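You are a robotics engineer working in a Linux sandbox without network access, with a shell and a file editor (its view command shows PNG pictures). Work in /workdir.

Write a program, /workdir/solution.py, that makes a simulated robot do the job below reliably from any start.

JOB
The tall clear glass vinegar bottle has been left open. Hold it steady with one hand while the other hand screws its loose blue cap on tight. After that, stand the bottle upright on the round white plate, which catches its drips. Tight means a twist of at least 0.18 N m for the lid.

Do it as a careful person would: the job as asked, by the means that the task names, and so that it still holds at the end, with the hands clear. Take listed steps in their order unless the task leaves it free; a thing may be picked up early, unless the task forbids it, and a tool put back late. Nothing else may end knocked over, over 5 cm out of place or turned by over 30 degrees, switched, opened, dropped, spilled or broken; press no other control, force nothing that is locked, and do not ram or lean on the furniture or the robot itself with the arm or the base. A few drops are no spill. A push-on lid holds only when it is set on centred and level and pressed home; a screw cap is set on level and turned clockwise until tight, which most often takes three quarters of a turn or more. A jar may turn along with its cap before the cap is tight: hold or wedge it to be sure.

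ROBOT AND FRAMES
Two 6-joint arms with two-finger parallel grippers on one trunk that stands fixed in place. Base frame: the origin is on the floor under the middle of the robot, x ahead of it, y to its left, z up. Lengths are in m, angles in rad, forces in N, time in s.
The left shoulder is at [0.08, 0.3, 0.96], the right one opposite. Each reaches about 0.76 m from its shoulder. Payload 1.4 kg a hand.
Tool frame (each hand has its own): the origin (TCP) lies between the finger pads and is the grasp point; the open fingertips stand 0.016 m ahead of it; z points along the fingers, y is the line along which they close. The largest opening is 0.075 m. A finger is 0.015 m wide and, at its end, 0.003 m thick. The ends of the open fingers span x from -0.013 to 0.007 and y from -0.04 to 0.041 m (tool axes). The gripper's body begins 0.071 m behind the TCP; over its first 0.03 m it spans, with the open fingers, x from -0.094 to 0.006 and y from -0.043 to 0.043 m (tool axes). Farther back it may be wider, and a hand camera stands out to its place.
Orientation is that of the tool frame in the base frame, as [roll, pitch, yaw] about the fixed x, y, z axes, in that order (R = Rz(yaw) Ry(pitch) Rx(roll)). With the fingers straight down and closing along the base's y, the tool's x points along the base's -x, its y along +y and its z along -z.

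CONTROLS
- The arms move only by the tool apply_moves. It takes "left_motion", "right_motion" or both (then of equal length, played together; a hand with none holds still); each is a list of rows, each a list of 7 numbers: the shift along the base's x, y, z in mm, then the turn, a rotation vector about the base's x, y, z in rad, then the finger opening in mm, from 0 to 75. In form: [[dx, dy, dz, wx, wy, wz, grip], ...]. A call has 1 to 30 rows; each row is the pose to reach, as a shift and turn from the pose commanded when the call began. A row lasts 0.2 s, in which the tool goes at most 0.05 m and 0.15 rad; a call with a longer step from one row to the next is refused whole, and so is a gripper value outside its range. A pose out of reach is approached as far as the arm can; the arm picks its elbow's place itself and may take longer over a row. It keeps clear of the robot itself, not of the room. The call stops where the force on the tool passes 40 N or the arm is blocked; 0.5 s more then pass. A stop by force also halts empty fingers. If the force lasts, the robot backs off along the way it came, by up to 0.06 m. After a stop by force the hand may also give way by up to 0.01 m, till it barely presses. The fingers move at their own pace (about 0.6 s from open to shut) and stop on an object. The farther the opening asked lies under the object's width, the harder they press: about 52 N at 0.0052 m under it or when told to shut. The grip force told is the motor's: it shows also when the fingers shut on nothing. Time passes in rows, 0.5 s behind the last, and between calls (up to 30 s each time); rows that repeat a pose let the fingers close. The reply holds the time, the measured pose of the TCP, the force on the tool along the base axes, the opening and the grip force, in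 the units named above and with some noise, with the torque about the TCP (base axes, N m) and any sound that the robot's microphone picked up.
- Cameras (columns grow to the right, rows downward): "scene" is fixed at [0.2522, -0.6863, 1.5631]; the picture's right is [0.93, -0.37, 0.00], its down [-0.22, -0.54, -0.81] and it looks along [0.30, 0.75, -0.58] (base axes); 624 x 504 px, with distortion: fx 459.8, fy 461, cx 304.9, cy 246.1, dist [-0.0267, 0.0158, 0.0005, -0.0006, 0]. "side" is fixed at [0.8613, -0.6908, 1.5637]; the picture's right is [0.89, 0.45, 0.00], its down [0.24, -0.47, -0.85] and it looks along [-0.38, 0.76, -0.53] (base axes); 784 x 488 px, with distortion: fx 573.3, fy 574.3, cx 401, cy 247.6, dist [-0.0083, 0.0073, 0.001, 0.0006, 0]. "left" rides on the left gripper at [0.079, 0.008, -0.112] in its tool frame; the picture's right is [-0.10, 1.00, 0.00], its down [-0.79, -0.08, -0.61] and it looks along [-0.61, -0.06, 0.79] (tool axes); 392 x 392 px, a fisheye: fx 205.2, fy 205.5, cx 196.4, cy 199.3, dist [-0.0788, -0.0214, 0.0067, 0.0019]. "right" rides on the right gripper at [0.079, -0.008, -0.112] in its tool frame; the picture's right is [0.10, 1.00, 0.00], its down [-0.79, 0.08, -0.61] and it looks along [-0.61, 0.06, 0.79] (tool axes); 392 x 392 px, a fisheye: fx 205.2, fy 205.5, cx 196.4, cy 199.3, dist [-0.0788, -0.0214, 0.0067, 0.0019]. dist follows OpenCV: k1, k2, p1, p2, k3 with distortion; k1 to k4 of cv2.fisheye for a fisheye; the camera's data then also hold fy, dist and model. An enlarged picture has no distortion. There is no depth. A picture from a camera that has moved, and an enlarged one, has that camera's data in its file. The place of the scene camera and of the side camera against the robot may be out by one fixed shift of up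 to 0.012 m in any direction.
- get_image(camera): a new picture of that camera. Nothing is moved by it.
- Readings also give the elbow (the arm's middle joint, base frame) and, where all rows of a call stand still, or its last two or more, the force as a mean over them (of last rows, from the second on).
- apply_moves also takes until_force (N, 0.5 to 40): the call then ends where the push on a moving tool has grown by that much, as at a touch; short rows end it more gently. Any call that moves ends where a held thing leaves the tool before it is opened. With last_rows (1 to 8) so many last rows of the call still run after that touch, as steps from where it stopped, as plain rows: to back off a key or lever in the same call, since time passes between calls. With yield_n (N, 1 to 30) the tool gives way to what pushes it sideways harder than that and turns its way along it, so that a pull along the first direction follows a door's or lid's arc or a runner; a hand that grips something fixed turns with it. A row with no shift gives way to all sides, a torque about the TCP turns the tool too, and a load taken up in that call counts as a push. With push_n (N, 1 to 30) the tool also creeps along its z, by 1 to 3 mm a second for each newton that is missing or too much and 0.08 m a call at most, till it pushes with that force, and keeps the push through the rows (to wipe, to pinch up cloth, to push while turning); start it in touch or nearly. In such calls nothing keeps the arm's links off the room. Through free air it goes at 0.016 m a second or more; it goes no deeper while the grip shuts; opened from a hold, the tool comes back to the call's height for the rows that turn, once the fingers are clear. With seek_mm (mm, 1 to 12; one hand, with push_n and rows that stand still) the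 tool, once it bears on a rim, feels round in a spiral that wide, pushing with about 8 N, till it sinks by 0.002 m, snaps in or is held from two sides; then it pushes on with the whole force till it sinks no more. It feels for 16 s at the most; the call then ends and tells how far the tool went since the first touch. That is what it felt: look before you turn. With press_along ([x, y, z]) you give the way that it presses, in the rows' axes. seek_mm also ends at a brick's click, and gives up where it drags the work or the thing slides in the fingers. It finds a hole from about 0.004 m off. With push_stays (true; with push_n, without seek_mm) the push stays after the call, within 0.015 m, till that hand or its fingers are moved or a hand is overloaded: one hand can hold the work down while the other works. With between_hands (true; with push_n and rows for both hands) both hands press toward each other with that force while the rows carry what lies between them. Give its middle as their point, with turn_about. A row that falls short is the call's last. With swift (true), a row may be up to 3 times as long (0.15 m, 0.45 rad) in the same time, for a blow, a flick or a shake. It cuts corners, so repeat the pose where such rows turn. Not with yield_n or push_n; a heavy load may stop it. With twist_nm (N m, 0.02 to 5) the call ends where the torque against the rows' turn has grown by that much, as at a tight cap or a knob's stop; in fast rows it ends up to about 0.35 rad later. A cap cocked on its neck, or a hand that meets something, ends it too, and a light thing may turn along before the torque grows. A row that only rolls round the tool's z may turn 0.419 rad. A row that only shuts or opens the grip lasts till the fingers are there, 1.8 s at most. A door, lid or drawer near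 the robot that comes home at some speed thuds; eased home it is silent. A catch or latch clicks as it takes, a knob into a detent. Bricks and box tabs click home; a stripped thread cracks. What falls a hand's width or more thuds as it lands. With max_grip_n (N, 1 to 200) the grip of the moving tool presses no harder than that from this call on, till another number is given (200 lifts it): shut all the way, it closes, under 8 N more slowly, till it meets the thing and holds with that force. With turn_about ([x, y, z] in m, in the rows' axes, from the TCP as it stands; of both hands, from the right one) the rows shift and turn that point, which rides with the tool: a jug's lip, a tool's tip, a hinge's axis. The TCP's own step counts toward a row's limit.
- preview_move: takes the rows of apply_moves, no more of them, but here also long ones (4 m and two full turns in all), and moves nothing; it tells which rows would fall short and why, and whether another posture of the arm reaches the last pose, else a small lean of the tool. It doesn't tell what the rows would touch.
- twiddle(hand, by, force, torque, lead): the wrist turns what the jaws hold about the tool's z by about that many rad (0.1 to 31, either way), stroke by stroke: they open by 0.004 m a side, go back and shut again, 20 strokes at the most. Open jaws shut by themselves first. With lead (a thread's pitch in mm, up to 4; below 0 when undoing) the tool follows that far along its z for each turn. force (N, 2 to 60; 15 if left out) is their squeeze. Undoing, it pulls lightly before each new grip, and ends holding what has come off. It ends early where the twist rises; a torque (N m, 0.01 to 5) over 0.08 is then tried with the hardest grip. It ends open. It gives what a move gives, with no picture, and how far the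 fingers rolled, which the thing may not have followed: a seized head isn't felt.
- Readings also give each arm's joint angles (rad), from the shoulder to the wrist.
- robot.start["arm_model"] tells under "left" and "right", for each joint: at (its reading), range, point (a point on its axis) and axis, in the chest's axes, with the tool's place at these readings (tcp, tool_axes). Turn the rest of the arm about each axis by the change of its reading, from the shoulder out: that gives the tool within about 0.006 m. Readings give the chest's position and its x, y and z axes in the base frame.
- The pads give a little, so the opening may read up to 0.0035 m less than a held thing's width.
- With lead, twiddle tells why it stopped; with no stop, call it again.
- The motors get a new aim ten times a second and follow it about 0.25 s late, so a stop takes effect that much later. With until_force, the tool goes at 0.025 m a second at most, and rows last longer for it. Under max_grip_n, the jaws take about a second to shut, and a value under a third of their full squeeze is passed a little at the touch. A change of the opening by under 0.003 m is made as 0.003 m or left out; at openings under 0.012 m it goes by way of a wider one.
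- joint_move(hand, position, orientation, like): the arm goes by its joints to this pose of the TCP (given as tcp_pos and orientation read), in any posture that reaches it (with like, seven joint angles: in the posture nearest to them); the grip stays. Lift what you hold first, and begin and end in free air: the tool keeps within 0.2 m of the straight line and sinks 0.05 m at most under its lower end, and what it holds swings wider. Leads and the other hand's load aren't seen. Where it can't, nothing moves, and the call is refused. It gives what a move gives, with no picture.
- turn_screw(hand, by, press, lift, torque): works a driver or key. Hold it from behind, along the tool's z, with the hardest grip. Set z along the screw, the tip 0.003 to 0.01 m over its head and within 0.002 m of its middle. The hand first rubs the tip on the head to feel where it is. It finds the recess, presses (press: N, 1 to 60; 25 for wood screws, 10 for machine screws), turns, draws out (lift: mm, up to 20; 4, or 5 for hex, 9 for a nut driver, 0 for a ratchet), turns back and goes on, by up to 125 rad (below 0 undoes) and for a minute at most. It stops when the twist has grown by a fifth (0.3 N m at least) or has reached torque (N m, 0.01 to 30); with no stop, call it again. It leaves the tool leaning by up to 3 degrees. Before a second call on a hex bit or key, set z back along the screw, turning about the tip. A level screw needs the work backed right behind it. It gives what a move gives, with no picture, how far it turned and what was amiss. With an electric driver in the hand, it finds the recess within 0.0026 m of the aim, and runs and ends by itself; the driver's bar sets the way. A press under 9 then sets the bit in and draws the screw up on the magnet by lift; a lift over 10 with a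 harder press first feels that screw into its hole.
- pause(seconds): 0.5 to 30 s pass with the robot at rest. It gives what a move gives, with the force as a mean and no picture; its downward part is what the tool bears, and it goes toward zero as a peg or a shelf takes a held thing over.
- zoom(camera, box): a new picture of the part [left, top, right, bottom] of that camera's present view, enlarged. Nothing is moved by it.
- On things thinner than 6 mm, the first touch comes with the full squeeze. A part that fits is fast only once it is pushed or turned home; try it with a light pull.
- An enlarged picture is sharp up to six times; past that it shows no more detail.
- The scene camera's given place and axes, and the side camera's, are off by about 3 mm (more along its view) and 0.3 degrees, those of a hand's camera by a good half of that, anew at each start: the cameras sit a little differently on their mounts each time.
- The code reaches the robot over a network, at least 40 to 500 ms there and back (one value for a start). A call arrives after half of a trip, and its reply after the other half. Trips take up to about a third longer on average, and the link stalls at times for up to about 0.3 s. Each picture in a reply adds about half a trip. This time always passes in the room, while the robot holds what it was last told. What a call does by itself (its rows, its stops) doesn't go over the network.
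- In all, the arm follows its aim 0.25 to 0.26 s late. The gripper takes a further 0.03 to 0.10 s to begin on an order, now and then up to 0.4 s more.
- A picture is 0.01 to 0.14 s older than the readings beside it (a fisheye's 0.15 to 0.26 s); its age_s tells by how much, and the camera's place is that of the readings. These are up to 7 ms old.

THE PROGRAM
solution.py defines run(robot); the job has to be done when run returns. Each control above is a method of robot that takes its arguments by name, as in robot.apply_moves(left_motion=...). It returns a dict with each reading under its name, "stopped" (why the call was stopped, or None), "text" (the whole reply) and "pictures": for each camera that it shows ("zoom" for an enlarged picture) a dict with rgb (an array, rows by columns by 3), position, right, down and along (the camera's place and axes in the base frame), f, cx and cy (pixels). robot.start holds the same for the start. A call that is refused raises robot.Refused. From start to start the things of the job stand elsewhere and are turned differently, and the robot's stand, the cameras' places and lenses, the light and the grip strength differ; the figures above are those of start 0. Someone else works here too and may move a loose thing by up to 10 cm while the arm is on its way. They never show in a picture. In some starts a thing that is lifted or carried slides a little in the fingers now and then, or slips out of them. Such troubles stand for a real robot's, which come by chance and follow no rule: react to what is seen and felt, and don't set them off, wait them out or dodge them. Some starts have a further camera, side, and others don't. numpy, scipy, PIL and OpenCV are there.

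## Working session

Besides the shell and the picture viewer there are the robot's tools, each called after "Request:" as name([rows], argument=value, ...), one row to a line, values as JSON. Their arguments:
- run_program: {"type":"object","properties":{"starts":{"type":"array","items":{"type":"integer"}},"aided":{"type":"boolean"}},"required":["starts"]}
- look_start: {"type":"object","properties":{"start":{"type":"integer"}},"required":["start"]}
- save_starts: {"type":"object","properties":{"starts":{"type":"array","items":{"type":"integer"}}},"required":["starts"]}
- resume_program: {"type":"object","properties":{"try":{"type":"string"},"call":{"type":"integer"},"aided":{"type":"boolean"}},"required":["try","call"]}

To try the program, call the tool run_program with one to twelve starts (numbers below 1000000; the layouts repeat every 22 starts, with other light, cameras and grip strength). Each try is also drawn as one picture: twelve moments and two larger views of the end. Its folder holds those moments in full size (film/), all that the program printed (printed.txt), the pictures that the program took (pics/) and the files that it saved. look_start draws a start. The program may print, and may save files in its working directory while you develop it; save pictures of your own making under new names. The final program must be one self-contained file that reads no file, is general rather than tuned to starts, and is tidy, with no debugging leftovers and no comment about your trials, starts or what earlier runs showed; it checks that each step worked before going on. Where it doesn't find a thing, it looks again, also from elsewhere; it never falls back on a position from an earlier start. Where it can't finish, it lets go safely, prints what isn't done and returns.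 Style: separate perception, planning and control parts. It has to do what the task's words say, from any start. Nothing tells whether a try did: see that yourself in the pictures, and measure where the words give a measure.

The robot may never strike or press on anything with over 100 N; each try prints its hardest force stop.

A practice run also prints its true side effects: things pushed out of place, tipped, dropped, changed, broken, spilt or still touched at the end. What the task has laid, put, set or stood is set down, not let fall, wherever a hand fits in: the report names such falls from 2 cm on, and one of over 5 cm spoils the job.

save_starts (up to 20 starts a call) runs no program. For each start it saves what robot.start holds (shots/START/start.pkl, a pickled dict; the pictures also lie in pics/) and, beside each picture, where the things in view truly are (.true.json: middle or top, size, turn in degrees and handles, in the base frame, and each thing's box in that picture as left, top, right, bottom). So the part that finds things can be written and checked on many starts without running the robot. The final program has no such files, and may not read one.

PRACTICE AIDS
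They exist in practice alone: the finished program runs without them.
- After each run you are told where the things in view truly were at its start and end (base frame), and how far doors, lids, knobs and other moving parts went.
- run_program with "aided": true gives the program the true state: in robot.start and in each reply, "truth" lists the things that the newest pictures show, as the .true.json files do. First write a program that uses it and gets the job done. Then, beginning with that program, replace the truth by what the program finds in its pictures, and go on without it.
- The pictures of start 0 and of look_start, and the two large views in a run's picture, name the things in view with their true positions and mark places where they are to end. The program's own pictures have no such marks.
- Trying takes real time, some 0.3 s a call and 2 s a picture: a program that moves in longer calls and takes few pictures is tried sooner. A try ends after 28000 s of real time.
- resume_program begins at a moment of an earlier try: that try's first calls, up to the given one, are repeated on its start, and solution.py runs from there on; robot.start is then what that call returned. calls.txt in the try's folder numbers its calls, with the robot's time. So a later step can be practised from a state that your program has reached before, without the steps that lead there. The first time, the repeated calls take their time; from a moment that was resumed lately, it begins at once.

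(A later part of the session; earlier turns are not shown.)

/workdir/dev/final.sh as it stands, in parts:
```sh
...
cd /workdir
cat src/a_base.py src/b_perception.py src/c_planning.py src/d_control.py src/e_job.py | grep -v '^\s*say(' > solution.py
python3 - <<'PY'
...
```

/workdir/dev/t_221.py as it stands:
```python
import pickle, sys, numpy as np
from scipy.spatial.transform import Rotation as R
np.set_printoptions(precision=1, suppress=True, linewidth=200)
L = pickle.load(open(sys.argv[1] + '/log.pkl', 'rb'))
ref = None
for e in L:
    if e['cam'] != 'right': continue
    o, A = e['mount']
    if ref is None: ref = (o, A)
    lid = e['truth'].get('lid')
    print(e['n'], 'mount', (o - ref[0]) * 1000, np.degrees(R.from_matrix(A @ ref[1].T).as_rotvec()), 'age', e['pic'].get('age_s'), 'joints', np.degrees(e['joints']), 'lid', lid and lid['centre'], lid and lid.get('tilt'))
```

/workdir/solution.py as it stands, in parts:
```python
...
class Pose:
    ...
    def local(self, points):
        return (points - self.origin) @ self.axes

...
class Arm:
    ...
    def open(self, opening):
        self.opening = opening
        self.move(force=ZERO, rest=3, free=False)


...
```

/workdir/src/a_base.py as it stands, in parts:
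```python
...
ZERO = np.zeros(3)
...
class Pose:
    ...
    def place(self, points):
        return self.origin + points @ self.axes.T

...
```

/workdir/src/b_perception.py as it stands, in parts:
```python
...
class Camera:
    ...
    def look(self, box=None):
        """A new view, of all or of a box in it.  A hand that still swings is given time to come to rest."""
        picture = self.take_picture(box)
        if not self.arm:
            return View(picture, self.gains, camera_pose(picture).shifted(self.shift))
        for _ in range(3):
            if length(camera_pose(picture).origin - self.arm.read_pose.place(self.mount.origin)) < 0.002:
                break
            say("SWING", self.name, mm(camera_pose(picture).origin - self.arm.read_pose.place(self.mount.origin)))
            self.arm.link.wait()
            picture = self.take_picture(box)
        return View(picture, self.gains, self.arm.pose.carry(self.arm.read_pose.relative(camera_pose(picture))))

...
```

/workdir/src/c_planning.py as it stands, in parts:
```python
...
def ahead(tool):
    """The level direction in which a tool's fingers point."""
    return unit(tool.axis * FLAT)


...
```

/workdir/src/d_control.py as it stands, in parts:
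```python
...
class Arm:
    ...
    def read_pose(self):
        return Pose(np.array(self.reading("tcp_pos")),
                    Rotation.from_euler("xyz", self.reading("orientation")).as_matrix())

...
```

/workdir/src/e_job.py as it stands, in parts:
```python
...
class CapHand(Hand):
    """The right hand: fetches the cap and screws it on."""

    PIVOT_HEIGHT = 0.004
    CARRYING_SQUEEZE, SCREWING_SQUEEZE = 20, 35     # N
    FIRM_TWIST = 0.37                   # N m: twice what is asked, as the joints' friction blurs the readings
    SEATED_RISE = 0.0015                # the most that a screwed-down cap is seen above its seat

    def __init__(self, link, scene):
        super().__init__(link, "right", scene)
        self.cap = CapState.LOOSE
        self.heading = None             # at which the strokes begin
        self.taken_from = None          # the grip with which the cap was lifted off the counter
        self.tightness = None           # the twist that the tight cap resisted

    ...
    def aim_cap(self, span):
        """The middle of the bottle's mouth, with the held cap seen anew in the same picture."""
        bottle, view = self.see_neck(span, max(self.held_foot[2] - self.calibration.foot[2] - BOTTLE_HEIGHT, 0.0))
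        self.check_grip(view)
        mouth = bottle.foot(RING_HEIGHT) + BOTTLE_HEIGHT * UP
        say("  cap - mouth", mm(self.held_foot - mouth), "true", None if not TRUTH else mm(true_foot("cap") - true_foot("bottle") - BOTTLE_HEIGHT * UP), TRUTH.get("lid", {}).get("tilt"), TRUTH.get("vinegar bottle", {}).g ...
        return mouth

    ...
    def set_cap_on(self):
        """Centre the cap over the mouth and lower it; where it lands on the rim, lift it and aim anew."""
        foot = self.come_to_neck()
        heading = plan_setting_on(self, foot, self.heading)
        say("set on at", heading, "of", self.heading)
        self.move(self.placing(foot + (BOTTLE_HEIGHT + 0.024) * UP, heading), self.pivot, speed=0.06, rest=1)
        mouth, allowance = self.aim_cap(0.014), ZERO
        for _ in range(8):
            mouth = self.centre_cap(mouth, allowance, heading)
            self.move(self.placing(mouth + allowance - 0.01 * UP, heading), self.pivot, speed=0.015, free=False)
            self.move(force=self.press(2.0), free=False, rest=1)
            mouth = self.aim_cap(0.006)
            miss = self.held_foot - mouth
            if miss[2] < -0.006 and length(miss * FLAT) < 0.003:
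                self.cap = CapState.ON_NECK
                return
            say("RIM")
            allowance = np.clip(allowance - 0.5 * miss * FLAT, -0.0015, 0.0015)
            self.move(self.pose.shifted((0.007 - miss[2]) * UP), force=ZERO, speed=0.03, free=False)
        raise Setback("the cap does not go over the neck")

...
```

```bash
cd /workdir && grep -h SWING runs/037_start110/log.txt runs/037_start116/log.txt; python3 dev/t_221.py runs/037_start110 | cut -c1-120 | head -30; python3 - <<'EOF'
import pickle, glob, numpy as np, sys
sys.path.insert(0, '/workdir')
import solution as S
np.set_printoptions(precision=1, suppress=True, linewidth=200)
M = []
for f in sorted(glob.glob('/workdir/shots/*/start.pkl')):
    st = pickle.load(open(f, 'rb'))
    r = []
    for side in ('left', 'right'):
        P = S.Pose(np.array(st[side + '_tcp_pos']), S.Rotation.from_euler('xyz', st[side + '_orientation']).as_matrix())
        r += list(P.local(np.array(st['pictures'][side]['position'])) * 1000)
    M.append(r)
M = np.array(M); print(len(M), M.mean(0), M.std(0), np.abs(M - M.mean(0)).max(0))
for d in sorted(glob.glob('/workdir/runs/037_*')):
    L = pickle.load(open(d + '/log.pkl', 'rb'))
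    print(d[-8:], [np.median([e['mount'][0] for e in L if e['cam'] == c], 0) * 1000 for c in ('left', 'right')], [np.std([e['mount'][0] for e in L if e['cam'] == c], 0) * 1000 for c in ('left', 'right')])
EOF
```

```text
[72 76s] SWING right [0.8 1.7 0.9]
[74 78s] SWING right [0.8 1.6 0.9]
[76 80s] SWING right [0.9 1.6 0.9]
[99 108s] SWING right [1.  1.4 1.2]
[101 109s] SWING right [1.1 1.3 1.1]
[103 111s] SWING right [1.1 1.4 1.1]
[145 177s] SWING right [1.2 1.4 0.9]
[113 140s] SWING right [1.6 0.9 0.8]
28 mount [0. 0. 0.] [-0. -0. -0.] age 0.222 joints [-13.3 -24.5  98.5  52.4  27.6 -19.3] lid [0.64, -0.18, 0.919] 0
29 mount [0. 0. 0.] [ 0. -0.  0.] age 0.23 joints [-13.3 -24.5  98.5  52.4  27.6 -19.3] lid [0.64, -0.18, 0.919] 0
31 mount [-0.2  0.1 -0.6] [-0.  0. -0.] age 0.214 joints [10.2 25.9 66.  42.3  3.3 -3.6] lid [0.64, -0.18, 0.919] 0
32 mount [-0.2  0.1 -0.6] [-0.  0. -0.] age 0.233 joints [10.2 25.9 66.  42.3  3.3 -3.6] lid [0.64, -0.18, 0.919] 0
34 mount [-0.1  0.2 -0.5] [ 0.  0. -0.] age 0.239 joints [10.9 39.6 54.4 39.3  2.9 -2.9] lid [0.64, -0.18, 0.919] 0
35 mount [-0.2  0.2 -0.5] [ 0.  0. -0.] age 0.214 joints [10.9 39.6 54.4 39.3  2.9 -2.9] lid [0.64, -0.18, 0.919] 0
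45 mount [-0.2  0.1 -0.6] [-0.   0.1  0. ] age 0.225 joints [ -1.1  19.8  81.8  33.4  11.5 -11.9] lid [0.574, -0.282, 0.
46 mount [-0.2  0.1 -0.6] [-0.   0.1  0. ] age 0.227 joints [ -1.1  19.8  81.8  33.4  11.5 -11.9] lid [0.574, -0.282, 0.
64 mount [-0.3  0.3 -0.4] [0.  0.1 0. ] age 0.222 joints [  1.1  12.8 105.1  -3.7   2.6  -0.9] lid [0.574, -0.282, 0.919
70 mount [-0.3  0.2 -0.2] [ 0.1  0.1 -0. ] age 0.24 joints [  1.2  11.5 112.2 -29.5   2.9   0.8] lid [0.574, -0.283, 1.0
78 mount [-0.5  0.3  1.2] [ 0.   0.1 -0. ] age 0.239 joints [11.7 30.7 44.8 23.3 54.8 -6.8] lid [0.582, -0.064, 1.175] 7
80 mount [-0.8  0.2  0.3] [ 0.   0.1 -0. ] age 0.224 joints [21.5 32.6 43.1 18.7 28.  -1.4] lid [0.607, -0.007, 1.178] 6
83 mount [-0.5  0.4  0.3] [ 0.   0.1 -0. ] age 0.221 joints [21.5 30.  55.   5.8 27.3  0.4] lid [0.608, -0.007, 1.155] 3
86 mount [-0.5  0.1  0.6] [-0.   0.1 -0.1] age 0.225 joints [21.  29.2 57.7  1.6 27.9  1.6] lid [0.607, -0.008, 1.157] 1
89 mount [-0.6 -0.   0.7] [-0.1  0.1 -0. ] age 0.243 joints [20.9 29.1 57.8  1.6 27.7  1.6] lid [0.607, -0.01, 1.158] 1
92 mount [-1.   0.4  0.4] [ 0.1  0.1 -0.1] age 0.212 joints [20.7 29.3 61.6 -2.  27.9  2.2] lid [0.608, -0.01, 1.141] 0
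105 mount [-0.7 -0.2  1. ] [-0.   0.1 -0. ] age 0.23 joints [16.5 39.5 40.1 16.8 49.6 -4.3] lid [0.608, -0.01, 1.14] 0
115 mount [-0.6 -0.1  0.8] [-0.   0.1 -0. ] age 0.226 joints [16.6 39.4 39.9 17.7 49.2 -4.7] lid [0.607, -0.011, 1.14] 0
125 mount [-0.7  0.   0.7] [ 0.   0.1 -0. ] age 0.211 joints [16.5 39.7 39.4 17.4 49.9 -4.1] lid [0.608, -0.011, 1.139] 
135 mount [-0.7  0.1  0.6] [-0.   0.1 -0. ] age 0.226 joints [16.5 40.  38.9 17.9 49.9 -4.4] lid [0.608, -0.011, 1.139] 
147 mount [-0.4  0.   1.1] [ 0.   0.1 -0. ] age 0.223 joints [16.5 39.5 40.  17.2 49.8 -3.8] lid [0.608, -0.011, 1.138] 
161 mount [-0.4 -0.1  0.8] [ 0.   0.1 -0. ] age 0.243 joints [16.6 39.6 39.6 17.4 49.7 -4.1] lid [0.608, -0.011, 1.138] 
167 mount [-0.3 -0.   0.6] [ 0.   0.1 -0. ] age 0.229 joints [16.4 39.7 39.4 17.3 50.  -4. ] lid [0.607, -0.012, 1.138] 
169 mount [-0.4 -0.1  1. ] [-0.   0.1 -0. ] age 0.233 joints [16.3 39.4 41.  17.3 50.  -4.3] lid [0.607, -0.011, 1.138] 
171 mount [-0.6  0.1  0.9] [ 0.  0. -0.] age 0.235 joints [16.3 39.6 39.6 18.1 50.3 -4.3] lid [0.607, -0.011, 1.138] 0
40 [  79.     7.6 -111.7   78.9   -7.6 -112.9] [0.4 0.4 0.2 0.6 0.7 0.2] [0.8 0.9 0.4 1.2 1.5 0.5]
start104 [array([  79.5,    7.5, -112.1]), array([  78.5,   -7.1, -112. ])] [array([0.2, 0.2, 0.2]), array([0.2, 0.4, 0.4])]
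start107 [array([  79.8,    8.1, -112.7]), array([  78.5,   -8.4, -113.3])] [array([0.2, 0.2, 0.2]), array([0.2, 0.3, 0.3])]
start110 [array([  79.6,    7.7, -111.7]), array([  78.4,   -6.7, -112.1])] [array([0.1, 0.2, 0.3]), array([0.3, 0.1, 0.6])]
start116 [array([  79.5,    7.4, -112. ]), array([  78.4,   -7.2, -111.8])] [array([0.3, 0.3, 0.1]), array([0.1, 0.4, 0.4])]
start117 [array([  79.5,    7.8, -112.7]), array([  78.5,   -8.4, -112.7])] [array([0.2, 0.2, 0.2]), array([0.2, 0.2, 0.2])]
start119 [array([  79.6,    7.6, -112.7]), array([  78.5,   -8.6, -112.5])] [array([0.2, 0.3, 0.2]), array([0.3, 0.2, 0.3])]
start121 [array([  79.5,    7.6, -112.6]), array([  78.5,   -8.5, -112.3])] [array([0.3, 0.3, 0.1]), array([0.2, 0.2, 0.2])]
start221 [array([  79.5,    7.4, -112.6]), array([  78.4,   -8.4, -111.9])] [array([0.2, 0.2, 0.1]), array([0.2, 0.3, 0.2])]
```

```bash
cd /workdir && python3 - <<'EOF'
def edit(p, pairs):
    s=open(p).read()
    for a,b in pairs:
        assert s.count(a)==1, a
        s=s.replace(a,b)
    open(p,'w').write(s)
edit('src/b_perception.py', [("self.arm.read_pose.place(self.mount.origin)) < 0.002:", "self.arm.read_pose.place(self.mount.origin)) < 0.003:")])
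edit('src/e_job.py', [
("""        mouth, allowance = self.aim_cap(0.014), ZERO
""","""        mouth, allowance = self.aim_cap(0.014), -self.DEPTH_ERROR * ahead(self.pose)
"""),
("""    SEATED_RISE = 0.0015 ""","""    DEPTH_ERROR = 0.0006                # by which the camera sees a cap just over the mouth too near
    SEATED_RISE = 0.0015 """),
])
EOF
sh dev/final.sh
```

```text
undefined set()
lines 1858 longest 120
<function run at 0x7f2472bebe20>
```

Request:
run_program(starts=[224,225,226,227,228,229,230,231,232,233,234,235])

```text
start 224: the program ran to its end; ended at 206 s after 174 calls; force stops 0; side effects: none; picture: runs/038_start224/film.png
truly, at the start (base frame, m): vinegar bottle middle [0.613, -0.085, 1.026], turned 76.0 degrees; side plate middle [0.631, 0.21, 0.92], turned 40.0 degrees; lid middle [0.64, -0.23, 0.919], turned -90.0 degrees; sink plug middle [0.84, -0.25, 0.924], turned -90.0 degrees
truly, at the end (base frame, m): vinegar bottle middle [0.63, 0.205, 1.033], turned 83.0 degrees; side plate middle [0.631, 0.21, 0.92], turned 40.0 degrees; lid middle [0.63, 0.205, 1.144], turned 56.0 degrees
truly, parts that move: right hot plate heat dial turns from 210 (shut) to 0 (open) degrees: 210 at the start, 210 to 210 on the way, 210 at the end; left hot plate heat dial turns from 210 (shut) to 0 (open) degrees: 210 at the start, 210 to 210 on the way, 210 at the end
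Done: the cap resisted a twist of 0.59 N m; the bottle stands on the plate.

start 225: the program ran to its end; ended at 289 s after 178 calls; force stops 0; side effects: none; picture: runs/038_start225/film.png
truly, at the start (base frame, m): vinegar bottle middle [0.655, -0.065, 1.026], turned -96.0 degrees; side plate middle [0.637, 0.167, 0.92], turned -167.0 degrees; lid middle [0.64, -0.18, 0.919], turned -90.0 degrees
truly, at the end (base frame, m): vinegar bottle middle [0.638, 0.165, 1.033], turned -100.0 degrees; side plate middle [0.637, 0.167, 0.92], turned -167.0 degrees; lid middle [0.638, 0.165, 1.144], turned 60.0 degrees
truly, parts that move: right hot plate heat dial turns from 210 (shut) to 0 (open) degrees: 210 at the start, 210 to 210 on the way, 210 at the end; left hot plate heat dial turns from 210 (shut) to 0 (open) degrees: 210 at the start, 210 to 210 on the way, 210 at the end
Done: the cap resisted a twist of 0.52 N m; the bottle stands on the plate.

start 226: the program ran to its end; ended at 253 s after 192 calls; force stops 0; side effects: none; picture: runs/038_start226/film.png
truly, at the start (base frame, m): vinegar bottle middle [0.65, -0.084, 1.026], turned 48.0 degrees; side plate middle [0.689, 0.128, 0.92], turned -177.0 degrees; lid middle [0.69, -0.18, 0.919], turned -90.0 degrees
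truly, at the end (base frame, m): vinegar bottle middle [0.687, 0.122, 1.033], turned 53.0 degrees; side plate middle [0.689, 0.128, 0.92], turned -177.0 degrees; lid middle [0.687, 0.122, 1.144], turned 49.0 degrees
truly, parts that move: right hot plate heat dial turns from 210 (shut) to 0 (open) degrees: 210 at the start, 210 to 210 on the way, 210 at the end; left hot plate heat dial turns from 210 (shut) to 0 (open) degrees: 210 at the start, 210 to 210 on the way, 210 at the end
Done: the cap resisted a twist of 0.49 N m; the bottle stands on the plate.

start 227: the program ran to its end; ended at 231 s after 172 calls; force stops 0; side effects: none; picture: runs/038_start227/film.png
truly, at the start (base frame, m): vinegar bottle middle [0.635, -0.072, 1.026], turned -110.0 degrees; side plate middle [0.678, 0.232, 0.92], turned 5.0 degrees; lid middle [0.64, -0.23, 0.919], turned -90.0 degrees; sink plug middle [0.84, -0.25, 0.924], turned -90.0 degrees
truly, at the end (base frame, m): vinegar bottle middle [0.676, 0.227, 1.033], turned -105.0 degrees; side plate middle [0.678, 0.232, 0.92], turned 5.0 degrees; lid middle [0.676, 0.227, 1.144], turned 43.0 degrees
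truly, parts that move: right hot plate heat dial turns from 210 (shut) to 0 (open) degrees: 210 at the start, 210 to 210 on the way, 210 at the end; left hot plate heat dial turns from 210 (shut) to 0 (open) degrees: 210 at the start, 210 to 210 on the way, 210 at the end
Done: the cap resisted a twist of 0.43 N m; the bottle stands on the plate.

start 228: the program ran to its end; ended at 335 s after 224 calls; force stops 0; side effects: none; picture: runs/038_start228/film.png
truly, at the start (base frame, m): vinegar bottle middle [0.621, -0.055, 1.026], turned 164.0 degrees; side plate middle [0.619, 0.154, 0.92], turned -23.0 degrees; lid middle [0.64, -0.13, 0.919], turned -90.0 degrees
truly, at the end (base frame, m): vinegar bottle middle [0.623, 0.153, 1.033], turned 165.0 degrees; side plate middle [0.619, 0.154, 0.92], turned -23.0 degrees; lid middle [0.623, 0.153, 1.144], turned 62.0 degrees
truly, parts that move: right hot plate heat dial turns from 210 (shut) to 0 (open) degrees: 210 at the start, 210 to 210 on the way, 210 at the end; left hot plate heat dial turns from 210 (shut) to 0 (open) degrees: 210 at the start, 210 to 210 on the way, 210 at the end
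Done: the cap resisted a twist of 0.46 N m; the bottle stands on the plate.

start 229: the program ran to its end; ended at 206 s after 169 calls; force stops 0; side effects: none; picture: runs/038_start229/film.png
truly, at the start (base frame, m): vinegar bottle middle [0.624, -0.102, 1.026], turned 12.0 degrees; side plate middle [0.678, 0.186, 0.92], turned -159.0 degrees; lid middle [0.69, -0.18, 0.919], turned -90.0 degrees
truly, at the end (base frame, m): vinegar bottle middle [0.676, 0.181, 1.033], turned 12.0 degrees; side plate middle [0.678, 0.186, 0.92], turned -159.0 degrees; lid middle [0.676, 0.181, 1.144], turned 52.0 degrees
truly, parts that move: right hot plate heat dial turns from 210 (shut) to 0 (open) degrees: 210 at the start, 210 to 210 on the way, 210 at the end; left hot plate heat dial turns from 210 (shut) to 0 (open) degrees: 210 at the start, 210 to 210 on the way, 210 at the end
Done: the cap resisted a twist of 0.42 N m; the bottle stands on the plate.

start 230: the program ran to its end; ended at 258 s after 168 calls; force stops 0; side effects: none; picture: runs/038_start230/film.png
truly, at the start (base frame, m): vinegar bottle middle [0.544, 0.077, 1.026], turned 63.0 degrees; side plate middle [0.575, 0.285, 0.92], turned -127.0 degrees; lid middle [0.59, -0.13, 0.919], turned -90.0 degrees; sink plug middle [0.79, -0.15, 0.924], turned -90.0 degrees; pan cupboard door middle [0.515, 0.129, 0.51], turned to 0.0 degrees (shut 0.0, open 108.0); dish cloth middle [0.837, 0.305, 0.916], its own corners [[0.782, 0.204, 0.913], [0.786, 0.204, 0.919], [0.788, 0.404, 0.919], [0.784, 0.404, 0.913]], 52% lying open
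truly, at the end (base frame, m): vinegar bottle middle [0.572, 0.286, 1.033], turned 80.0 degrees; side plate middle [0.575, 0.285, 0.92], turned -127.0 degrees; lid middle [0.572, 0.286, 1.144], turned 73.0 degrees
truly, parts that move: pan cupboard door turns from 0 (shut) to 108 (open) degrees: 0 at the start, 0 to 0 on the way, 0 at the end; right hot plate heat dial turns from 210 (shut) to 0 (open) degrees: 210 at the start, 210 to 210 on the way, 210 at the end; left hot plate heat dial turns from 210 (shut) to 0 (open) degrees: 210 at the start, 210 to 210 on the way, 210 at the end
Done: the cap resisted a twist of 0.46 N m; the bottle stands on the plate.

start 231: the program ran to its end; ended at 256 s after 182 calls; force stops 0; side effects: none; picture: runs/038_start231/film.png
truly, at the start (base frame, m): vinegar bottle middle [0.655, -0.024, 1.026], turned -34.0 degrees; side plate middle [0.618, 0.216, 0.92], turned 166.0 degrees; lid middle [0.64, -0.18, 0.919], turned -90.0 degrees
truly, at the end (base frame, m): vinegar bottle middle [0.616, 0.21, 1.033], turned -29.0 degrees; side plate middle [0.618, 0.216, 0.92], turned 166.0 degrees; lid middle [0.616, 0.21, 1.144], turned 54.0 degrees
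truly, parts that move: right hot plate heat dial turns from 210 (shut) to 0 (open) degrees: 210 at the start, 210 to 210 on the way, 210 at the end; left hot plate heat dial turns from 210 (shut) to 0 (open) degrees: 210 at the start, 210 to 210 on the way, 210 at the end
Done: the cap resisted a twist of 0.39 N m; the bottle stands on the plate.

start 232: the program ran to its end; ended at 212 s after 184 calls; force stops 0; side effects: none; picture: runs/038_start232/film.png
truly, at the start (base frame, m): vinegar bottle middle [0.629, -0.02, 1.026], turned -119.0 degrees; side plate middle [0.645, 0.31, 0.92], turned -106.0 degrees; lid middle [0.64, -0.13, 0.919], turned -90.0 degrees; pan cupboard door middle [0.565, 0.129, 0.51], turned to 0.0 degrees (shut 0.0, open 108.0)
truly, at the end (base frame, m): vinegar bottle middle [0.642, 0.304, 1.033], turned -110.0 degrees; side plate middle [0.645, 0.31, 0.92], turned -106.0 degrees; lid middle [0.642, 0.304, 1.144], turned 68.0 degrees
truly, parts that move: pan cupboard door turns from 0 (shut) to 108 (open) degrees: 0 at the start, 0 to 0 on the way, 0 at the end; right hot plate heat dial turns from 210 (shut) to 0 (open) degrees: 210 at the start, 210 to 210 on the way, 210 at the end; left hot plate heat dial turns from 210 (shut) to 0 (open) degrees: 210 at the start, 210 to 210 on the way, 210 at the end
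Done: the cap resisted a twist of 0.57 N m; the bottle stands on the plate.

start 233: the program ran to its end; ended at 188 s after 164 calls; force stops 0; side effects: none; picture: runs/038_start233/film.png
truly, at the start (base frame, m): vinegar bottle middle [0.596, -0.078, 1.026], turned -115.0 degrees; side plate middle [0.57, 0.206, 0.92], turned -74.0 degrees; lid middle [0.59, -0.23, 0.919], turned -90.0 degrees; sink plug middle [0.79, -0.25, 0.924], turned -90.0 degrees; tea towel middle [0.781, 0.37, 0.697], its own corners [[0.626, 0.359, 0.583], [0.921, 0.359, 0.576], [0.928, 0.379, 0.593], [0.634, 0.379, 0.588]], 6% lying open
truly, at the end (base frame, m): vinegar bottle middle [0.569, 0.201, 1.033], turned -116.0 degrees; side plate middle [0.57, 0.206, 0.92], turned -74.0 degrees; lid middle [0.569, 0.201, 1.144], turned 56.0 degrees
truly, parts that move: right hot plate heat dial turns from 210 (shut) to 0 (open) degrees: 210 at the start, 210 to 210 on the way, 210 at the end; left hot plate heat dial turns from 210 (shut) to 0 (open) degrees: 210 at the start, 210 to 210 on the way, 210 at the end
Done: the cap resisted a twist of 0.60 N m; the bottle stands on the plate.

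start 234: the program ran to its end; ended at 307 s after 269 calls; force stops 0; side effects: none; picture: runs/038_start234/film.png
truly, at the start (base frame, m): vinegar bottle middle [0.51, -0.033, 1.026], turned -167.0 degrees; side plate middle [0.578, 0.192, 0.92], turned -80.0 degrees; lid middle [0.59, -0.13, 0.919], turned -90.0 degrees; sink plug middle [0.79, -0.15, 0.924], turned -90.0 degrees; pan cupboard door middle [0.515, 0.129, 0.51], turned to 0.0 degrees (shut 0.0, open 108.0); dish cloth middle [0.837, 0.305, 0.916], its own corners [[0.782, 0.204, 0.913], [0.786, 0.204, 0.919], [0.788, 0.404, 0.919], [0.784, 0.404, 0.913]], 52% lying open
truly, at the end (base frame, m): vinegar bottle middle [0.576, 0.187, 1.033], turned -150.0 degrees; side plate middle [0.578, 0.192, 0.92], turned -80.0 degrees; lid middle [0.576, 0.187, 1.144], turned 81.0 degrees
truly, parts that move: pan cupboard door turns from 0 (shut) to 108 (open) degrees: 0 at the start, 0 to 0 on the way, 0 at the end; right hot plate heat dial turns from 210 (shut) to 0 (open) degrees: 210 at the start, 210 to 210 on the way, 210 at the end; left hot plate heat dial turns from 210 (shut) to 0 (open) degrees: 210 at the start, 210 to 210 on the way, 210 at the end
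Setback: the left hand stopped in row 9 (left hand): the held thing left the tool; the commanded pose is now the measured one.
Setback: the left hand stopped in row 7 (left hand): the held thing left the tool; the commanded pose is now the measured one.
Setback: the left hand stopped in row 6 (left hand): the held thing left the tool; the commanded pose is now the measured one.
Done: the cap resisted a twist of 0.66 N m; the bottle stands on the plate.

start 235: the program ran to its end; ended at 361 s after 225 calls; force stops 0; side effects: none; picture: runs/038_start235/film.png
truly, at the start (base frame, m): vinegar bottle middle [0.681, -0.096, 1.026], turned -156.0 degrees; side plate middle [0.621, 0.22, 0.92], turned -146.0 degrees; lid middle [0.64, -0.18, 0.919], turned -90.0 degrees
truly, at the end (base frame, m): vinegar bottle middle [0.618, 0.218, 1.033], turned -166.0 degrees; side plate middle [0.621, 0.22, 0.92], turned -146.0 degrees; lid middle [0.618, 0.218, 1.144], turned 55.0 degrees
truly, parts that move: right hot plate heat dial turns from 210 (shut) to 0 (open) degrees: 210 at the start, 210 to 210 on the way, 210 at the end; left hot plate heat dial turns from 210 (shut) to 0 (open) degrees: 210 at the start, 210 to 210 on the way, 210 at the end; soap dispenser pump slides from 0 (shut) to 13 (open) mm: -0 at the start, -0 to -0 on the way, -0 at the end
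Setback: the left hand stopped in row 6 (left hand): the held thing left the tool; the commanded pose is now the measured one.
Done: the cap resisted a twist of 0.57 N m; the bottle stands on the plate.
```

Request:
run_program(starts=[236,237,238,239,240,241,242,243,244,245,246,247])

```text
start 236: the program ran to its end; ended at 218 s after 173 calls; force stops 0; side effects: none; picture: runs/039_start236/film.png
truly, at the start (base frame, m): vinegar bottle middle [0.639, -0.049, 1.026], turned -89.0 degrees; side plate middle [0.657, 0.135, 0.92], turned 177.0 degrees; lid middle [0.69, -0.18, 0.919], turned -90.0 degrees
truly, at the end (base frame, m): vinegar bottle middle [0.662, 0.132, 1.033], turned -89.0 degrees; side plate middle [0.657, 0.135, 0.92], turned 177.0 degrees; lid middle [0.662, 0.132, 1.144], turned 34.0 degrees
truly, parts that move: right hot plate heat dial turns from 210 (shut) to 0 (open) degrees: 210 at the start, 210 to 210 on the way, 210 at the end; left hot plate heat dial turns from 210 (shut) to 0 (open) degrees: 210 at the start, 210 to 210 on the way, 210 at the end
Done: the cap resisted a twist of 0.59 N m; the bottle stands on the plate.

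start 237: the program ran to its end; ended at 251 s after 184 calls; force stops 0; side effects: none; picture: runs/039_start237/film.png
truly, at the start (base frame, m): vinegar bottle middle [0.734, 0.002, 1.026], turned -153.0 degrees; side plate middle [0.626, 0.25, 0.92], turned 55.0 degrees; lid middle [0.64, -0.18, 0.919], turned -90.0 degrees
truly, at the end (base frame, m): vinegar bottle middle [0.619, 0.245, 1.033], turned 178.0 degrees; side plate middle [0.626, 0.25, 0.92], turned 55.0 degrees; lid middle [0.619, 0.245, 1.144], turned 67.0 degrees
truly, parts that move: right hot plate heat dial turns from 210 (shut) to 0 (open) degrees: 210 at the start, 210 to 210 on the way, 210 at the end; left hot plate heat dial turns from 210 (shut) to 0 (open) degrees: 210 at the start, 210 to 210 on the way, 210 at the end; soap dispenser pump slides from 0 (shut) to 13 (open) mm: -0 at the start, -0 to -0 on the way, -0 at the end
Done: the cap resisted a twist of 0.53 N m; the bottle stands on the plate.

start 238: the program ran to its end; ended at 212 s after 183 calls; force stops 0; side effects: none; picture: runs/039_start238/film.png
truly, at the start (base frame, m): vinegar bottle middle [0.713, -0.062, 1.026], turned -73.0 degrees; side plate middle [0.635, 0.167, 0.92], turned 94.0 degrees; lid middle [0.64, -0.18, 0.919], turned -90.0 degrees
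truly, at the end (base frame, m): vinegar bottle middle [0.634, 0.164, 1.033], turned -93.0 degrees; side plate middle [0.635, 0.167, 0.92], turned 94.0 degrees; lid middle [0.634, 0.164, 1.144], turned 59.0 degrees
truly, parts that move: right hot plate heat dial turns from 210 (shut) to 0 (open) degrees: 210 at the start, 210 to 210 on the way, 210 at the end; left hot plate heat dial turns from 210 (shut) to 0 (open) degrees: 210 at the start, 210 to 210 on the way, 210 at the end; soap dispenser pump slides from 0 (shut) to 13 (open) mm: -0 at the start, -0 to -0 on the way, -0 at the end
Done: the cap resisted a twist of 0.60 N m; the bottle stands on the plate.

start 239: the program ran to its end; ended at 229 s after 196 calls; force stops 0; side effects: none; picture: runs/039_start239/film.png
truly, at the start (base frame, m): vinegar bottle middle [0.702, -0.039, 1.026], turned -13.0 degrees; side plate middle [0.683, 0.228, 0.92], turned 131.0 degrees; lid middle [0.69, -0.13, 0.919], turned -90.0 degrees
truly, at the end (base frame, m): vinegar bottle middle [0.681, 0.228, 1.033], turned -28.0 degrees; side plate middle [0.683, 0.228, 0.92], turned 131.0 degrees; lid middle [0.681, 0.228, 1.144], turned 52.0 degrees
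truly, parts that move: right hot plate heat dial turns from 210 (shut) to 0 (open) degrees: 210 at the start, 210 to 210 on the way, 210 at the end; left hot plate heat dial turns from 210 (shut) to 0 (open) degrees: 210 at the start, 210 to 210 on the way, 210 at the end
Done: the cap resisted a twist of 0.69 N m; the bottle stands on the plate.

start 240: the program ran to its end; ended at 225 s after 175 calls; force stops 0; side effects: none; picture: runs/039_start240/film.png
truly, at the start (base frame, m): vinegar bottle middle [0.602, -0.077, 1.026], turned -101.0 degrees; side plate middle [0.588, 0.129, 0.92], turned -24.0 degrees; lid middle [0.59, -0.23, 0.919], turned -90.0 degrees; sink plug middle [0.79, -0.25, 0.924], turned -90.0 degrees; tea towel middle [0.781, 0.37, 0.697], its own corners [[0.626, 0.359, 0.583], [0.921, 0.359, 0.576], [0.928, 0.379, 0.593], [0.634, 0.379, 0.588]], 6% lying open
truly, at the end (base frame, m): vinegar bottle middle [0.59, 0.121, 1.033], turned -101.0 degrees; side plate middle [0.588, 0.129, 0.92], turned -24.0 degrees; lid middle [0.59, 0.121, 1.144], turned 59.0 degrees
truly, parts that move: right hot plate heat dial turns from 210 (shut) to 0 (open) degrees: 210 at the start, 210 to 210 on the way, 210 at the end; left hot plate heat dial turns from 210 (shut) to 0 (open) degrees: 210 at the start, 210 to 210 on the way, 210 at the end
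Done: the cap resisted a twist of 0.53 N m; the bottle stands on the plate.

start 241: the program ran to its end; ended at 226 s after 180 calls; force stops 0; side effects: none; picture: runs/039_start241/film.png
truly, at the start (base frame, m): vinegar bottle middle [0.628, -0.092, 1.026], turned -161.0 degrees; side plate middle [0.688, 0.252, 0.92], turned -104.0 degrees; lid middle [0.69, -0.18, 0.919], turned -90.0 degrees
truly, at the end (base frame, m): vinegar bottle middle [0.693, 0.244, 1.033], turned -155.0 degrees; side plate middle [0.688, 0.252, 0.92], turned -104.0 degrees; lid middle [0.693, 0.244, 1.144], turned 48.0 degrees
truly, parts that move: right hot plate heat dial turns from 210 (shut) to 0 (open) degrees: 210 at the start, 210 to 210 on the way, 210 at the end; left hot plate heat dial turns from 210 (shut) to 0 (open) degrees: 210 at the start, 210 to 210 on the way, 210 at the end
Done: the cap resisted a twist of 0.64 N m; the bottle stands on the plate.

start 242: the program ran to its end; ended at 209 s after 176 calls; force stops 0; side effects: none; picture: runs/039_start242/film.png
truly, at the start (base frame, m): vinegar bottle middle [0.607, -0.009, 1.026], turned -33.0 degrees; side plate middle [0.63, 0.262, 0.92], turned 33.0 degrees; lid middle [0.64, -0.18, 0.919], turned -90.0 degrees
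truly, at the end (base frame, m): vinegar bottle middle [0.624, 0.257, 1.033], turned -24.0 degrees; side plate middle [0.63, 0.262, 0.92], turned 33.0 degrees; lid middle [0.624, 0.257, 1.144], turned 55.0 degrees
truly, parts that move: right hot plate heat dial turns from 210 (shut) to 0 (open) degrees: 210 at the start, 210 to 210 on the way, 210 at the end; left hot plate heat dial turns from 210 (shut) to 0 (open) degrees: 210 at the start, 210 to 210 on the way, 210 at the end
Done: the cap resisted a twist of 0.55 N m; the bottle stands on the plate.

start 243: the program ran to its end; ended at 303 s after 227 calls; force stops 0; side effects: none; picture: runs/039_start243/film.png
truly, at the start (base frame, m): vinegar bottle middle [0.685, -0.051, 1.026], turned 15.0 degrees; side plate middle [0.689, 0.167, 0.92], turned 27.0 degrees; lid middle [0.69, -0.18, 0.919], turned -90.0 degrees
truly, at the end (base frame, m): vinegar bottle middle [0.689, 0.162, 1.033], turned 7.0 degrees; side plate middle [0.689, 0.167, 0.92], turned 27.0 degrees; lid middle [0.689, 0.162, 1.144], turned 48.0 degrees
truly, parts that move: right hot plate heat dial turns from 210 (shut) to 0 (open) degrees: 210 at the start, 210 to 210 on the way, 210 at the end; left hot plate heat dial turns from 210 (shut) to 0 (open) degrees: 210 at the start, 210 to 210 on the way, 210 at the end
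Setback: the left hand stopped in row 4 (left hand): the arm was blocked; the commanded pose is now the measured one.
Done: the cap resisted a twist of 0.54 N m; the bottle stands on the plate.

start 244: the program ran to its end; ended at 232 s after 181 calls; force stops 0; side effects: none; picture: runs/039_start244/film.png
truly, at the start (base frame, m): vinegar bottle middle [0.572, -0.11, 1.026], turned 64.0 degrees; side plate middle [0.631, 0.134, 0.92], turned -40.0 degrees; lid middle [0.64, -0.23, 0.919], turned -90.0 degrees; sink plug middle [0.84, -0.25, 0.924], turned -90.0 degrees
truly, at the end (base frame, m): vinegar bottle middle [0.631, 0.134, 1.033], turned 63.0 degrees; side plate middle [0.631, 0.134, 0.92], turned -40.0 degrees; lid middle [0.631, 0.134, 1.144], turned 63.0 degrees
truly, parts that move: right hot plate heat dial turns from 210 (shut) to 0 (open) degrees: 210 at the start, 210 to 210 on the way, 210 at the end; left hot plate heat dial turns from 210 (shut) to 0 (open) degrees: 210 at the start, 210 to 210 on the way, 210 at the end
Done: the cap resisted a twist of 0.54 N m; the bottle stands on the plate.

start 245: the program ran to its end; ended at 260 s after 176 calls; force stops 0; side effects: none; picture: runs/039_start245/film.png
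truly, at the start (base frame, m): vinegar bottle middle [0.598, -0.043, 1.026], turned -158.0 degrees; side plate middle [0.658, 0.151, 0.92], turned 168.0 degrees; lid middle [0.64, -0.18, 0.919], turned -90.0 degrees
truly, at the end (base frame, m): vinegar bottle middle [0.653, 0.147, 1.033], turned -157.0 degrees; side plate middle [0.658, 0.151, 0.92], turned 168.0 degrees; lid middle [0.653, 0.147, 1.144], turned 55.0 degrees
truly, parts that move: right hot plate heat dial turns from 210 (shut) to 0 (open) degrees: 210 at the start, 210 to 210 on the way, 210 at the end; left hot plate heat dial turns from 210 (shut) to 0 (open) degrees: 210 at the start, 210 to 210 on the way, 210 at the end
Done: the cap resisted a twist of 0.56 N m; the bottle stands on the plate.

start 246: the program ran to its end; ended at 237 s after 165 calls; force stops 0; side effects: none; picture: runs/039_start246/film.png
truly, at the start (base frame, m): vinegar bottle middle [0.613, -0.085, 1.026], turned 76.0 degrees; side plate middle [0.631, 0.21, 0.92], turned 40.0 degrees; lid middle [0.64, -0.23, 0.919], turned -90.0 degrees; sink plug middle [0.84, -0.25, 0.924], turned -90.0 degrees
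truly, at the end (base frame, m): vinegar bottle middle [0.628, 0.211, 1.033], turned 85.0 degrees; side plate middle [0.631, 0.21, 0.92], turned 40.0 degrees; lid middle [0.628, 0.211, 1.144], turned 62.0 degrees
truly, parts that move: right hot plate heat dial turns from 210 (shut) to 0 (open) degrees: 210 at the start, 210 to 210 on the way, 210 at the end; left hot plate heat dial turns from 210 (shut) to 0 (open) degrees: 210 at the start, 210 to 210 on the way, 210 at the end
Done: the cap resisted a twist of 0.55 N m; the bottle stands on the plate.

start 247: the program ran to its end; ended at 357 s after 313 calls; force stops 0; side effects: none; picture: runs/039_start247/film.png
truly, at the start (base frame, m): vinegar bottle middle [0.655, -0.065, 1.026], turned -96.0 degrees; side plate middle [0.637, 0.167, 0.92], turned -167.0 degrees; lid middle [0.64, -0.18, 0.919], turned -90.0 degrees
truly, at the end (base frame, m): vinegar bottle middle [0.639, 0.17, 1.033], turned -93.0 degrees; side plate middle [0.639, 0.175, 0.92], turned -164.0 degrees; lid middle [0.639, 0.17, 1.144], turned 64.0 degrees
truly, parts that move: right hot plate heat dial turns from 210 (shut) to 0 (open) degrees: 210 at the start, 210 to 210 on the way, 210 at the end; left hot plate heat dial turns from 210 (shut) to 0 (open) degrees: 210 at the start, 210 to 210 on the way, 210 at the end
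Setback: the left hand stopped in row 8 (left hand): the held thing left the tool; the commanded pose is now the measured one.
Setback: the left hand stopped in row 10 (left hand): the held thing left the tool; the commanded pose is now the measured one.
Setback: the left hand stopped in row 11 (left hand): the held thing left the tool; the commanded pose is now the measured one.
Setback: the left hand stopped in row 8 (left hand): the held thing left the tool; the commanded pose is now the measured one.
Setback: the left hand stopped in row 7 (left hand): the held thing left the tool; the commanded pose is now the measured one.
Done: the cap resisted a twist of 0.56 N m; the bottle stands on the plate.
```

Request:
run_program(starts=[5003,17291,48120,90417,133708,250961,377014,451239,602875,718346,845590,993102])

```text
start 5003: the program ran to its end; ended at 301 s after 218 calls; force stops 0; side effects: none; picture: runs/040_start5003/film.png
truly, at the start (base frame, m): vinegar bottle middle [0.624, -0.102, 1.026], turned 12.0 degrees; side plate middle [0.678, 0.186, 0.92], turned -159.0 degrees; lid middle [0.69, -0.18, 0.919], turned -90.0 degrees
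truly, at the end (base frame, m): vinegar bottle middle [0.678, 0.181, 1.033], turned 13.0 degrees; side plate middle [0.678, 0.186, 0.92], turned -159.0 degrees; lid middle [0.678, 0.181, 1.144], turned 48.0 degrees
truly, parts that move: right hot plate heat dial turns from 210 (shut) to 0 (open) degrees: 210 at the start, 210 to 210 on the way, 210 at the end; left hot plate heat dial turns from 210 (shut) to 0 (open) degrees: 210 at the start, 210 to 210 on the way, 210 at the end
Setback: the left hand stopped in row 8 (left hand): the held thing left the tool; the commanded pose is now the measured one.
Done: the cap resisted a twist of 0.71 N m; the bottle stands on the plate.

start 17291: the program ran to its end; ended at 213 s after 178 calls; force stops 0; side effects: none; picture: runs/040_start17291/film.png
truly, at the start (base frame, m): vinegar bottle middle [0.628, -0.092, 1.026], turned -161.0 degrees; side plate middle [0.688, 0.252, 0.92], turned -104.0 degrees; lid middle [0.69, -0.18, 0.919], turned -90.0 degrees
truly, at the end (base frame, m): vinegar bottle middle [0.692, 0.247, 1.033], turned -155.0 degrees; side plate middle [0.688, 0.252, 0.92], turned -104.0 degrees; lid middle [0.692, 0.247, 1.144], turned 53.0 degrees
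truly, parts that move: right hot plate heat dial turns from 210 (shut) to 0 (open) degrees: 210 at the start, 210 to 210 on the way, 210 at the end; left hot plate heat dial turns from 210 (shut) to 0 (open) degrees: 210 at the start, 210 to 210 on the way, 210 at the end
Done: the cap resisted a twist of 0.61 N m; the bottle stands on the plate.

start 48120: the program ran to its end; ended at 297 s after 213 calls; force stops 0; side effects: none; picture: runs/040_start48120/film.png
truly, at the start (base frame, m): vinegar bottle middle [0.65, -0.084, 1.026], turned 48.0 degrees; side plate middle [0.689, 0.128, 0.92], turned -177.0 degrees; lid middle [0.69, -0.18, 0.919], turned -90.0 degrees
truly, at the end (base frame, m): vinegar bottle middle [0.691, 0.118, 1.033], turned 50.0 degrees; side plate middle [0.689, 0.128, 0.92], turned -177.0 degrees; lid middle [0.691, 0.118, 1.144], turned 52.0 degrees
truly, parts that move: right hot plate heat dial turns from 210 (shut) to 0 (open) degrees: 210 at the start, 210 to 210 on the way, 210 at the end; left hot plate heat dial turns from 210 (shut) to 0 (open) degrees: 210 at the start, 210 to 210 on the way, 210 at the end
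Done: the cap resisted a twist of 0.55 N m; the bottle stands on the plate.

start 90417: the program ran to its end; ended at 221 s after 192 calls; force stops 0; side effects: none; picture: runs/040_start90417/film.png
truly, at the start (base frame, m): vinegar bottle middle [0.702, -0.039, 1.026], turned -13.0 degrees; side plate middle [0.683, 0.228, 0.92], turned 131.0 degrees; lid middle [0.69, -0.13, 0.919], turned -90.0 degrees
truly, at the end (base frame, m): vinegar bottle middle [0.684, 0.228, 1.033], turned -27.0 degrees; side plate middle [0.683, 0.228, 0.92], turned 131.0 degrees; lid middle [0.684, 0.228, 1.144], turned 50.0 degrees
truly, parts that move: right hot plate heat dial turns from 210 (shut) to 0 (open) degrees: 210 at the start, 210 to 210 on the way, 210 at the end; left hot plate heat dial turns from 210 (shut) to 0 (open) degrees: 210 at the start, 210 to 210 on the way, 210 at the end
Done: the cap resisted a twist of 0.64 N m; the bottle stands on the plate.

start 133708: the program ran to its end; ended at 205 s after 167 calls; force stops 0; side effects: none; picture: runs/040_start133708/film.png
truly, at the start (base frame, m): vinegar bottle middle [0.51, -0.033, 1.026], turned -167.0 degrees; side plate middle [0.578, 0.192, 0.92], turned -80.0 degrees; lid middle [0.59, -0.13, 0.919], turned -90.0 degrees; sink plug middle [0.79, -0.15, 0.924], turned -90.0 degrees; pan cupboard door middle [0.515, 0.129, 0.51], turned to 0.0 degrees (shut 0.0, open 108.0); dish cloth middle [0.837, 0.305, 0.916], its own corners [[0.782, 0.204, 0.913], [0.786, 0.204, 0.919], [0.788, 0.404, 0.919], [0.784, 0.404, 0.913]], 52% lying open
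truly, at the end (base frame, m): vinegar bottle middle [0.575, 0.186, 1.033], turned -161.0 degrees; side plate middle [0.578, 0.192, 0.92], turned -80.0 degrees; lid middle [0.575, 0.186, 1.144], turned 69.0 degrees
truly, parts that move: pan cupboard door turns from 0 (shut) to 108 (open) degrees: 0 at the start, 0 to 0 on the way, 0 at the end; right hot plate heat dial turns from 210 (shut) to 0 (open) degrees: 210 at the start, 210 to 210 on the way, 210 at the end; left hot plate heat dial turns from 210 (shut) to 0 (open) degrees: 210 at the start, 210 to 210 on the way, 210 at the end
Done: the cap resisted a twist of 0.74 N m; the bottle stands on the plate.

start 250961: the program ran to its end; ended at 267 s after 182 calls; force stops 0; side effects: none; picture: runs/040_start250961/film.png
truly, at the start (base frame, m): vinegar bottle middle [0.635, -0.072, 1.026], turned -110.0 degrees; side plate middle [0.678, 0.232, 0.92], turned 5.0 degrees; lid middle [0.64, -0.23, 0.919], turned -90.0 degrees; sink plug middle [0.84, -0.25, 0.924], turned -90.0 degrees
truly, at the end (base frame, m): vinegar bottle middle [0.674, 0.228, 1.033], turned -111.0 degrees; side plate middle [0.678, 0.232, 0.92], turned 5.0 degrees; lid middle [0.674, 0.228, 1.144], turned 38.0 degrees
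truly, parts that move: right hot plate heat dial turns from 210 (shut) to 0 (open) degrees: 210 at the start, 210 to 210 on the way, 210 at the end; left hot plate heat dial turns from 210 (shut) to 0 (open) degrees: 210 at the start, 210 to 210 on the way, 210 at the end
Done: the cap resisted a twist of 0.49 N m; the bottle stands on the plate.

start 377014: the program ran to its end; ended at 289 s after 192 calls; force stops 0; side effects: none; picture: runs/040_start377014/film.png
truly, at the start (base frame, m): vinegar bottle middle [0.607, -0.009, 1.026], turned -33.0 degrees; side plate middle [0.63, 0.262, 0.92], turned 33.0 degrees; lid middle [0.64, -0.18, 0.919], turned -90.0 degrees
truly, at the end (base frame, m): vinegar bottle middle [0.631, 0.258, 1.033], turned -24.0 degrees; side plate middle [0.63, 0.262, 0.92], turned 33.0 degrees; lid middle [0.631, 0.258, 1.144], turned 54.0 degrees
truly, parts that move: right hot plate heat dial turns from 210 (shut) to 0 (open) degrees: 210 at the start, 210 to 210 on the way, 210 at the end; left hot plate heat dial turns from 210 (shut) to 0 (open) degrees: 210 at the start, 210 to 210 on the way, 210 at the end
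Setback: the left hand stopped in row 10 (left hand): the held thing left the tool; the commanded pose is now the measured one.
Done: the cap resisted a twist of 0.54 N m; the bottle stands on the plate.

start 451239: the program ran to its end; ended at 251 s after 181 calls; force stops 0; side effects: none; picture: runs/040_start451239/film.png
truly, at the start (base frame, m): vinegar bottle middle [0.702, -0.039, 1.026], turned -13.0 degrees; side plate middle [0.683, 0.228, 0.92], turned 131.0 degrees; lid middle [0.69, -0.13, 0.919], turned -90.0 degrees
truly, at the end (base frame, m): vinegar bottle middle [0.68, 0.225, 1.033], turned -28.0 degrees; side plate middle [0.683, 0.228, 0.92], turned 131.0 degrees; lid middle [0.68, 0.225, 1.144], turned 49.0 degrees
truly, parts that move: right hot plate heat dial turns from 210 (shut) to 0 (open) degrees: 210 at the start, 210 to 210 on the way, 210 at the end; left hot plate heat dial turns from 210 (shut) to 0 (open) degrees: 210 at the start, 210 to 210 on the way, 210 at the end
Done: the cap resisted a twist of 0.51 N m; the bottle stands on the plate.

start 602875: the program ran to its end; ended at 255 s after 164 calls; force stops 0; side effects: none; picture: runs/040_start602875/film.png
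truly, at the start (base frame, m): vinegar bottle middle [0.624, -0.102, 1.026], turned 12.0 degrees; side plate middle [0.678, 0.186, 0.92], turned -159.0 degrees; lid middle [0.69, -0.18, 0.919], turned -90.0 degrees
truly, at the end (base frame, m): vinegar bottle middle [0.678, 0.181, 1.033], turned 13.0 degrees; side plate middle [0.678, 0.186, 0.92], turned -159.0 degrees; lid middle [0.678, 0.181, 1.144], turned 49.0 degrees
truly, parts that move: right hot plate heat dial turns from 210 (shut) to 0 (open) degrees: 210 at the start, 210 to 210 on the way, 210 at the end; left hot plate heat dial turns from 210 (shut) to 0 (open) degrees: 210 at the start, 210 to 210 on the way, 210 at the end
Done: the cap resisted a twist of 0.57 N m; the bottle stands on the plate.

start 718346: the program ran to its end; ended at 203 s after 178 calls; force stops 0; side effects: none; picture: runs/040_start718346/film.png
truly, at the start (base frame, m): vinegar bottle middle [0.572, -0.11, 1.026], turned 64.0 degrees; side plate middle [0.631, 0.134, 0.92], turned -40.0 degrees; lid middle [0.64, -0.23, 0.919], turned -90.0 degrees; sink plug middle [0.84, -0.25, 0.924], turned -90.0 degrees
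truly, at the end (base frame, m): vinegar bottle middle [0.631, 0.132, 1.033], turned 64.0 degrees; side plate middle [0.631, 0.134, 0.92], turned -40.0 degrees; lid middle [0.631, 0.132, 1.144], turned 65.0 degrees
truly, parts that move: right hot plate heat dial turns from 210 (shut) to 0 (open) degrees: 210 at the start, 210 to 210 on the way, 210 at the end; left hot plate heat dial turns from 210 (shut) to 0 (open) degrees: 210 at the start, 210 to 210 on the way, 210 at the end
Done: the cap resisted a twist of 0.49 N m; the bottle stands on the plate.

start 845590: the program ran to its end; ended at 226 s after 164 calls; force stops 0; side effects: none; picture: runs/040_start845590/film.png
truly, at the start (base frame, m): vinegar bottle middle [0.602, -0.077, 1.026], turned -101.0 degrees; side plate middle [0.588, 0.129, 0.92], turned -24.0 degrees; lid middle [0.59, -0.23, 0.919], turned -90.0 degrees; sink plug middle [0.79, -0.25, 0.924], turned -90.0 degrees; tea towel middle [0.781, 0.37, 0.697], its own corners [[0.626, 0.359, 0.583], [0.921, 0.359, 0.576], [0.928, 0.379, 0.593], [0.634, 0.379, 0.588]], 6% lying open
truly, at the end (base frame, m): vinegar bottle middle [0.589, 0.124, 1.033], turned -101.0 degrees; side plate middle [0.588, 0.129, 0.92], turned -24.0 degrees; lid middle [0.589, 0.124, 1.144], turned 57.0 degrees
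truly, parts that move: right hot plate heat dial turns from 210 (shut) to 0 (open) degrees: 210 at the start, 210 to 210 on the way, 210 at the end; left hot plate heat dial turns from 210 (shut) to 0 (open) degrees: 210 at the start, 210 to 210 on the way, 210 at the end
Done: the cap resisted a twist of 0.65 N m; the bottle stands on the plate.

start 993102: the program ran to its end; ended at 261 s after 176 calls; force stops 0; side effects: none; picture: runs/040_start993102/film.png
truly, at the start (base frame, m): vinegar bottle middle [0.607, -0.009, 1.026], turned -33.0 degrees; side plate middle [0.63, 0.262, 0.92], turned 33.0 degrees; lid middle [0.64, -0.18, 0.919], turned -90.0 degrees
truly, at the end (base frame, m): vinegar bottle middle [0.63, 0.26, 1.033], turned -24.0 degrees; side plate middle [0.63, 0.262, 0.92], turned 33.0 degrees; lid middle [0.63, 0.26, 1.144], turned 57.0 degrees
truly, parts that move: right hot plate heat dial turns from 210 (shut) to 0 (open) degrees: 210 at the start, 210 to 210 on the way, 210 at the end; left hot plate heat dial turns from 210 (shut) to 0 (open) degrees: 210 at the start, 210 to 210 on the way, 210 at the end
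Done: the cap resisted a twist of 0.42 N m; the bottle stands on the plate.
```

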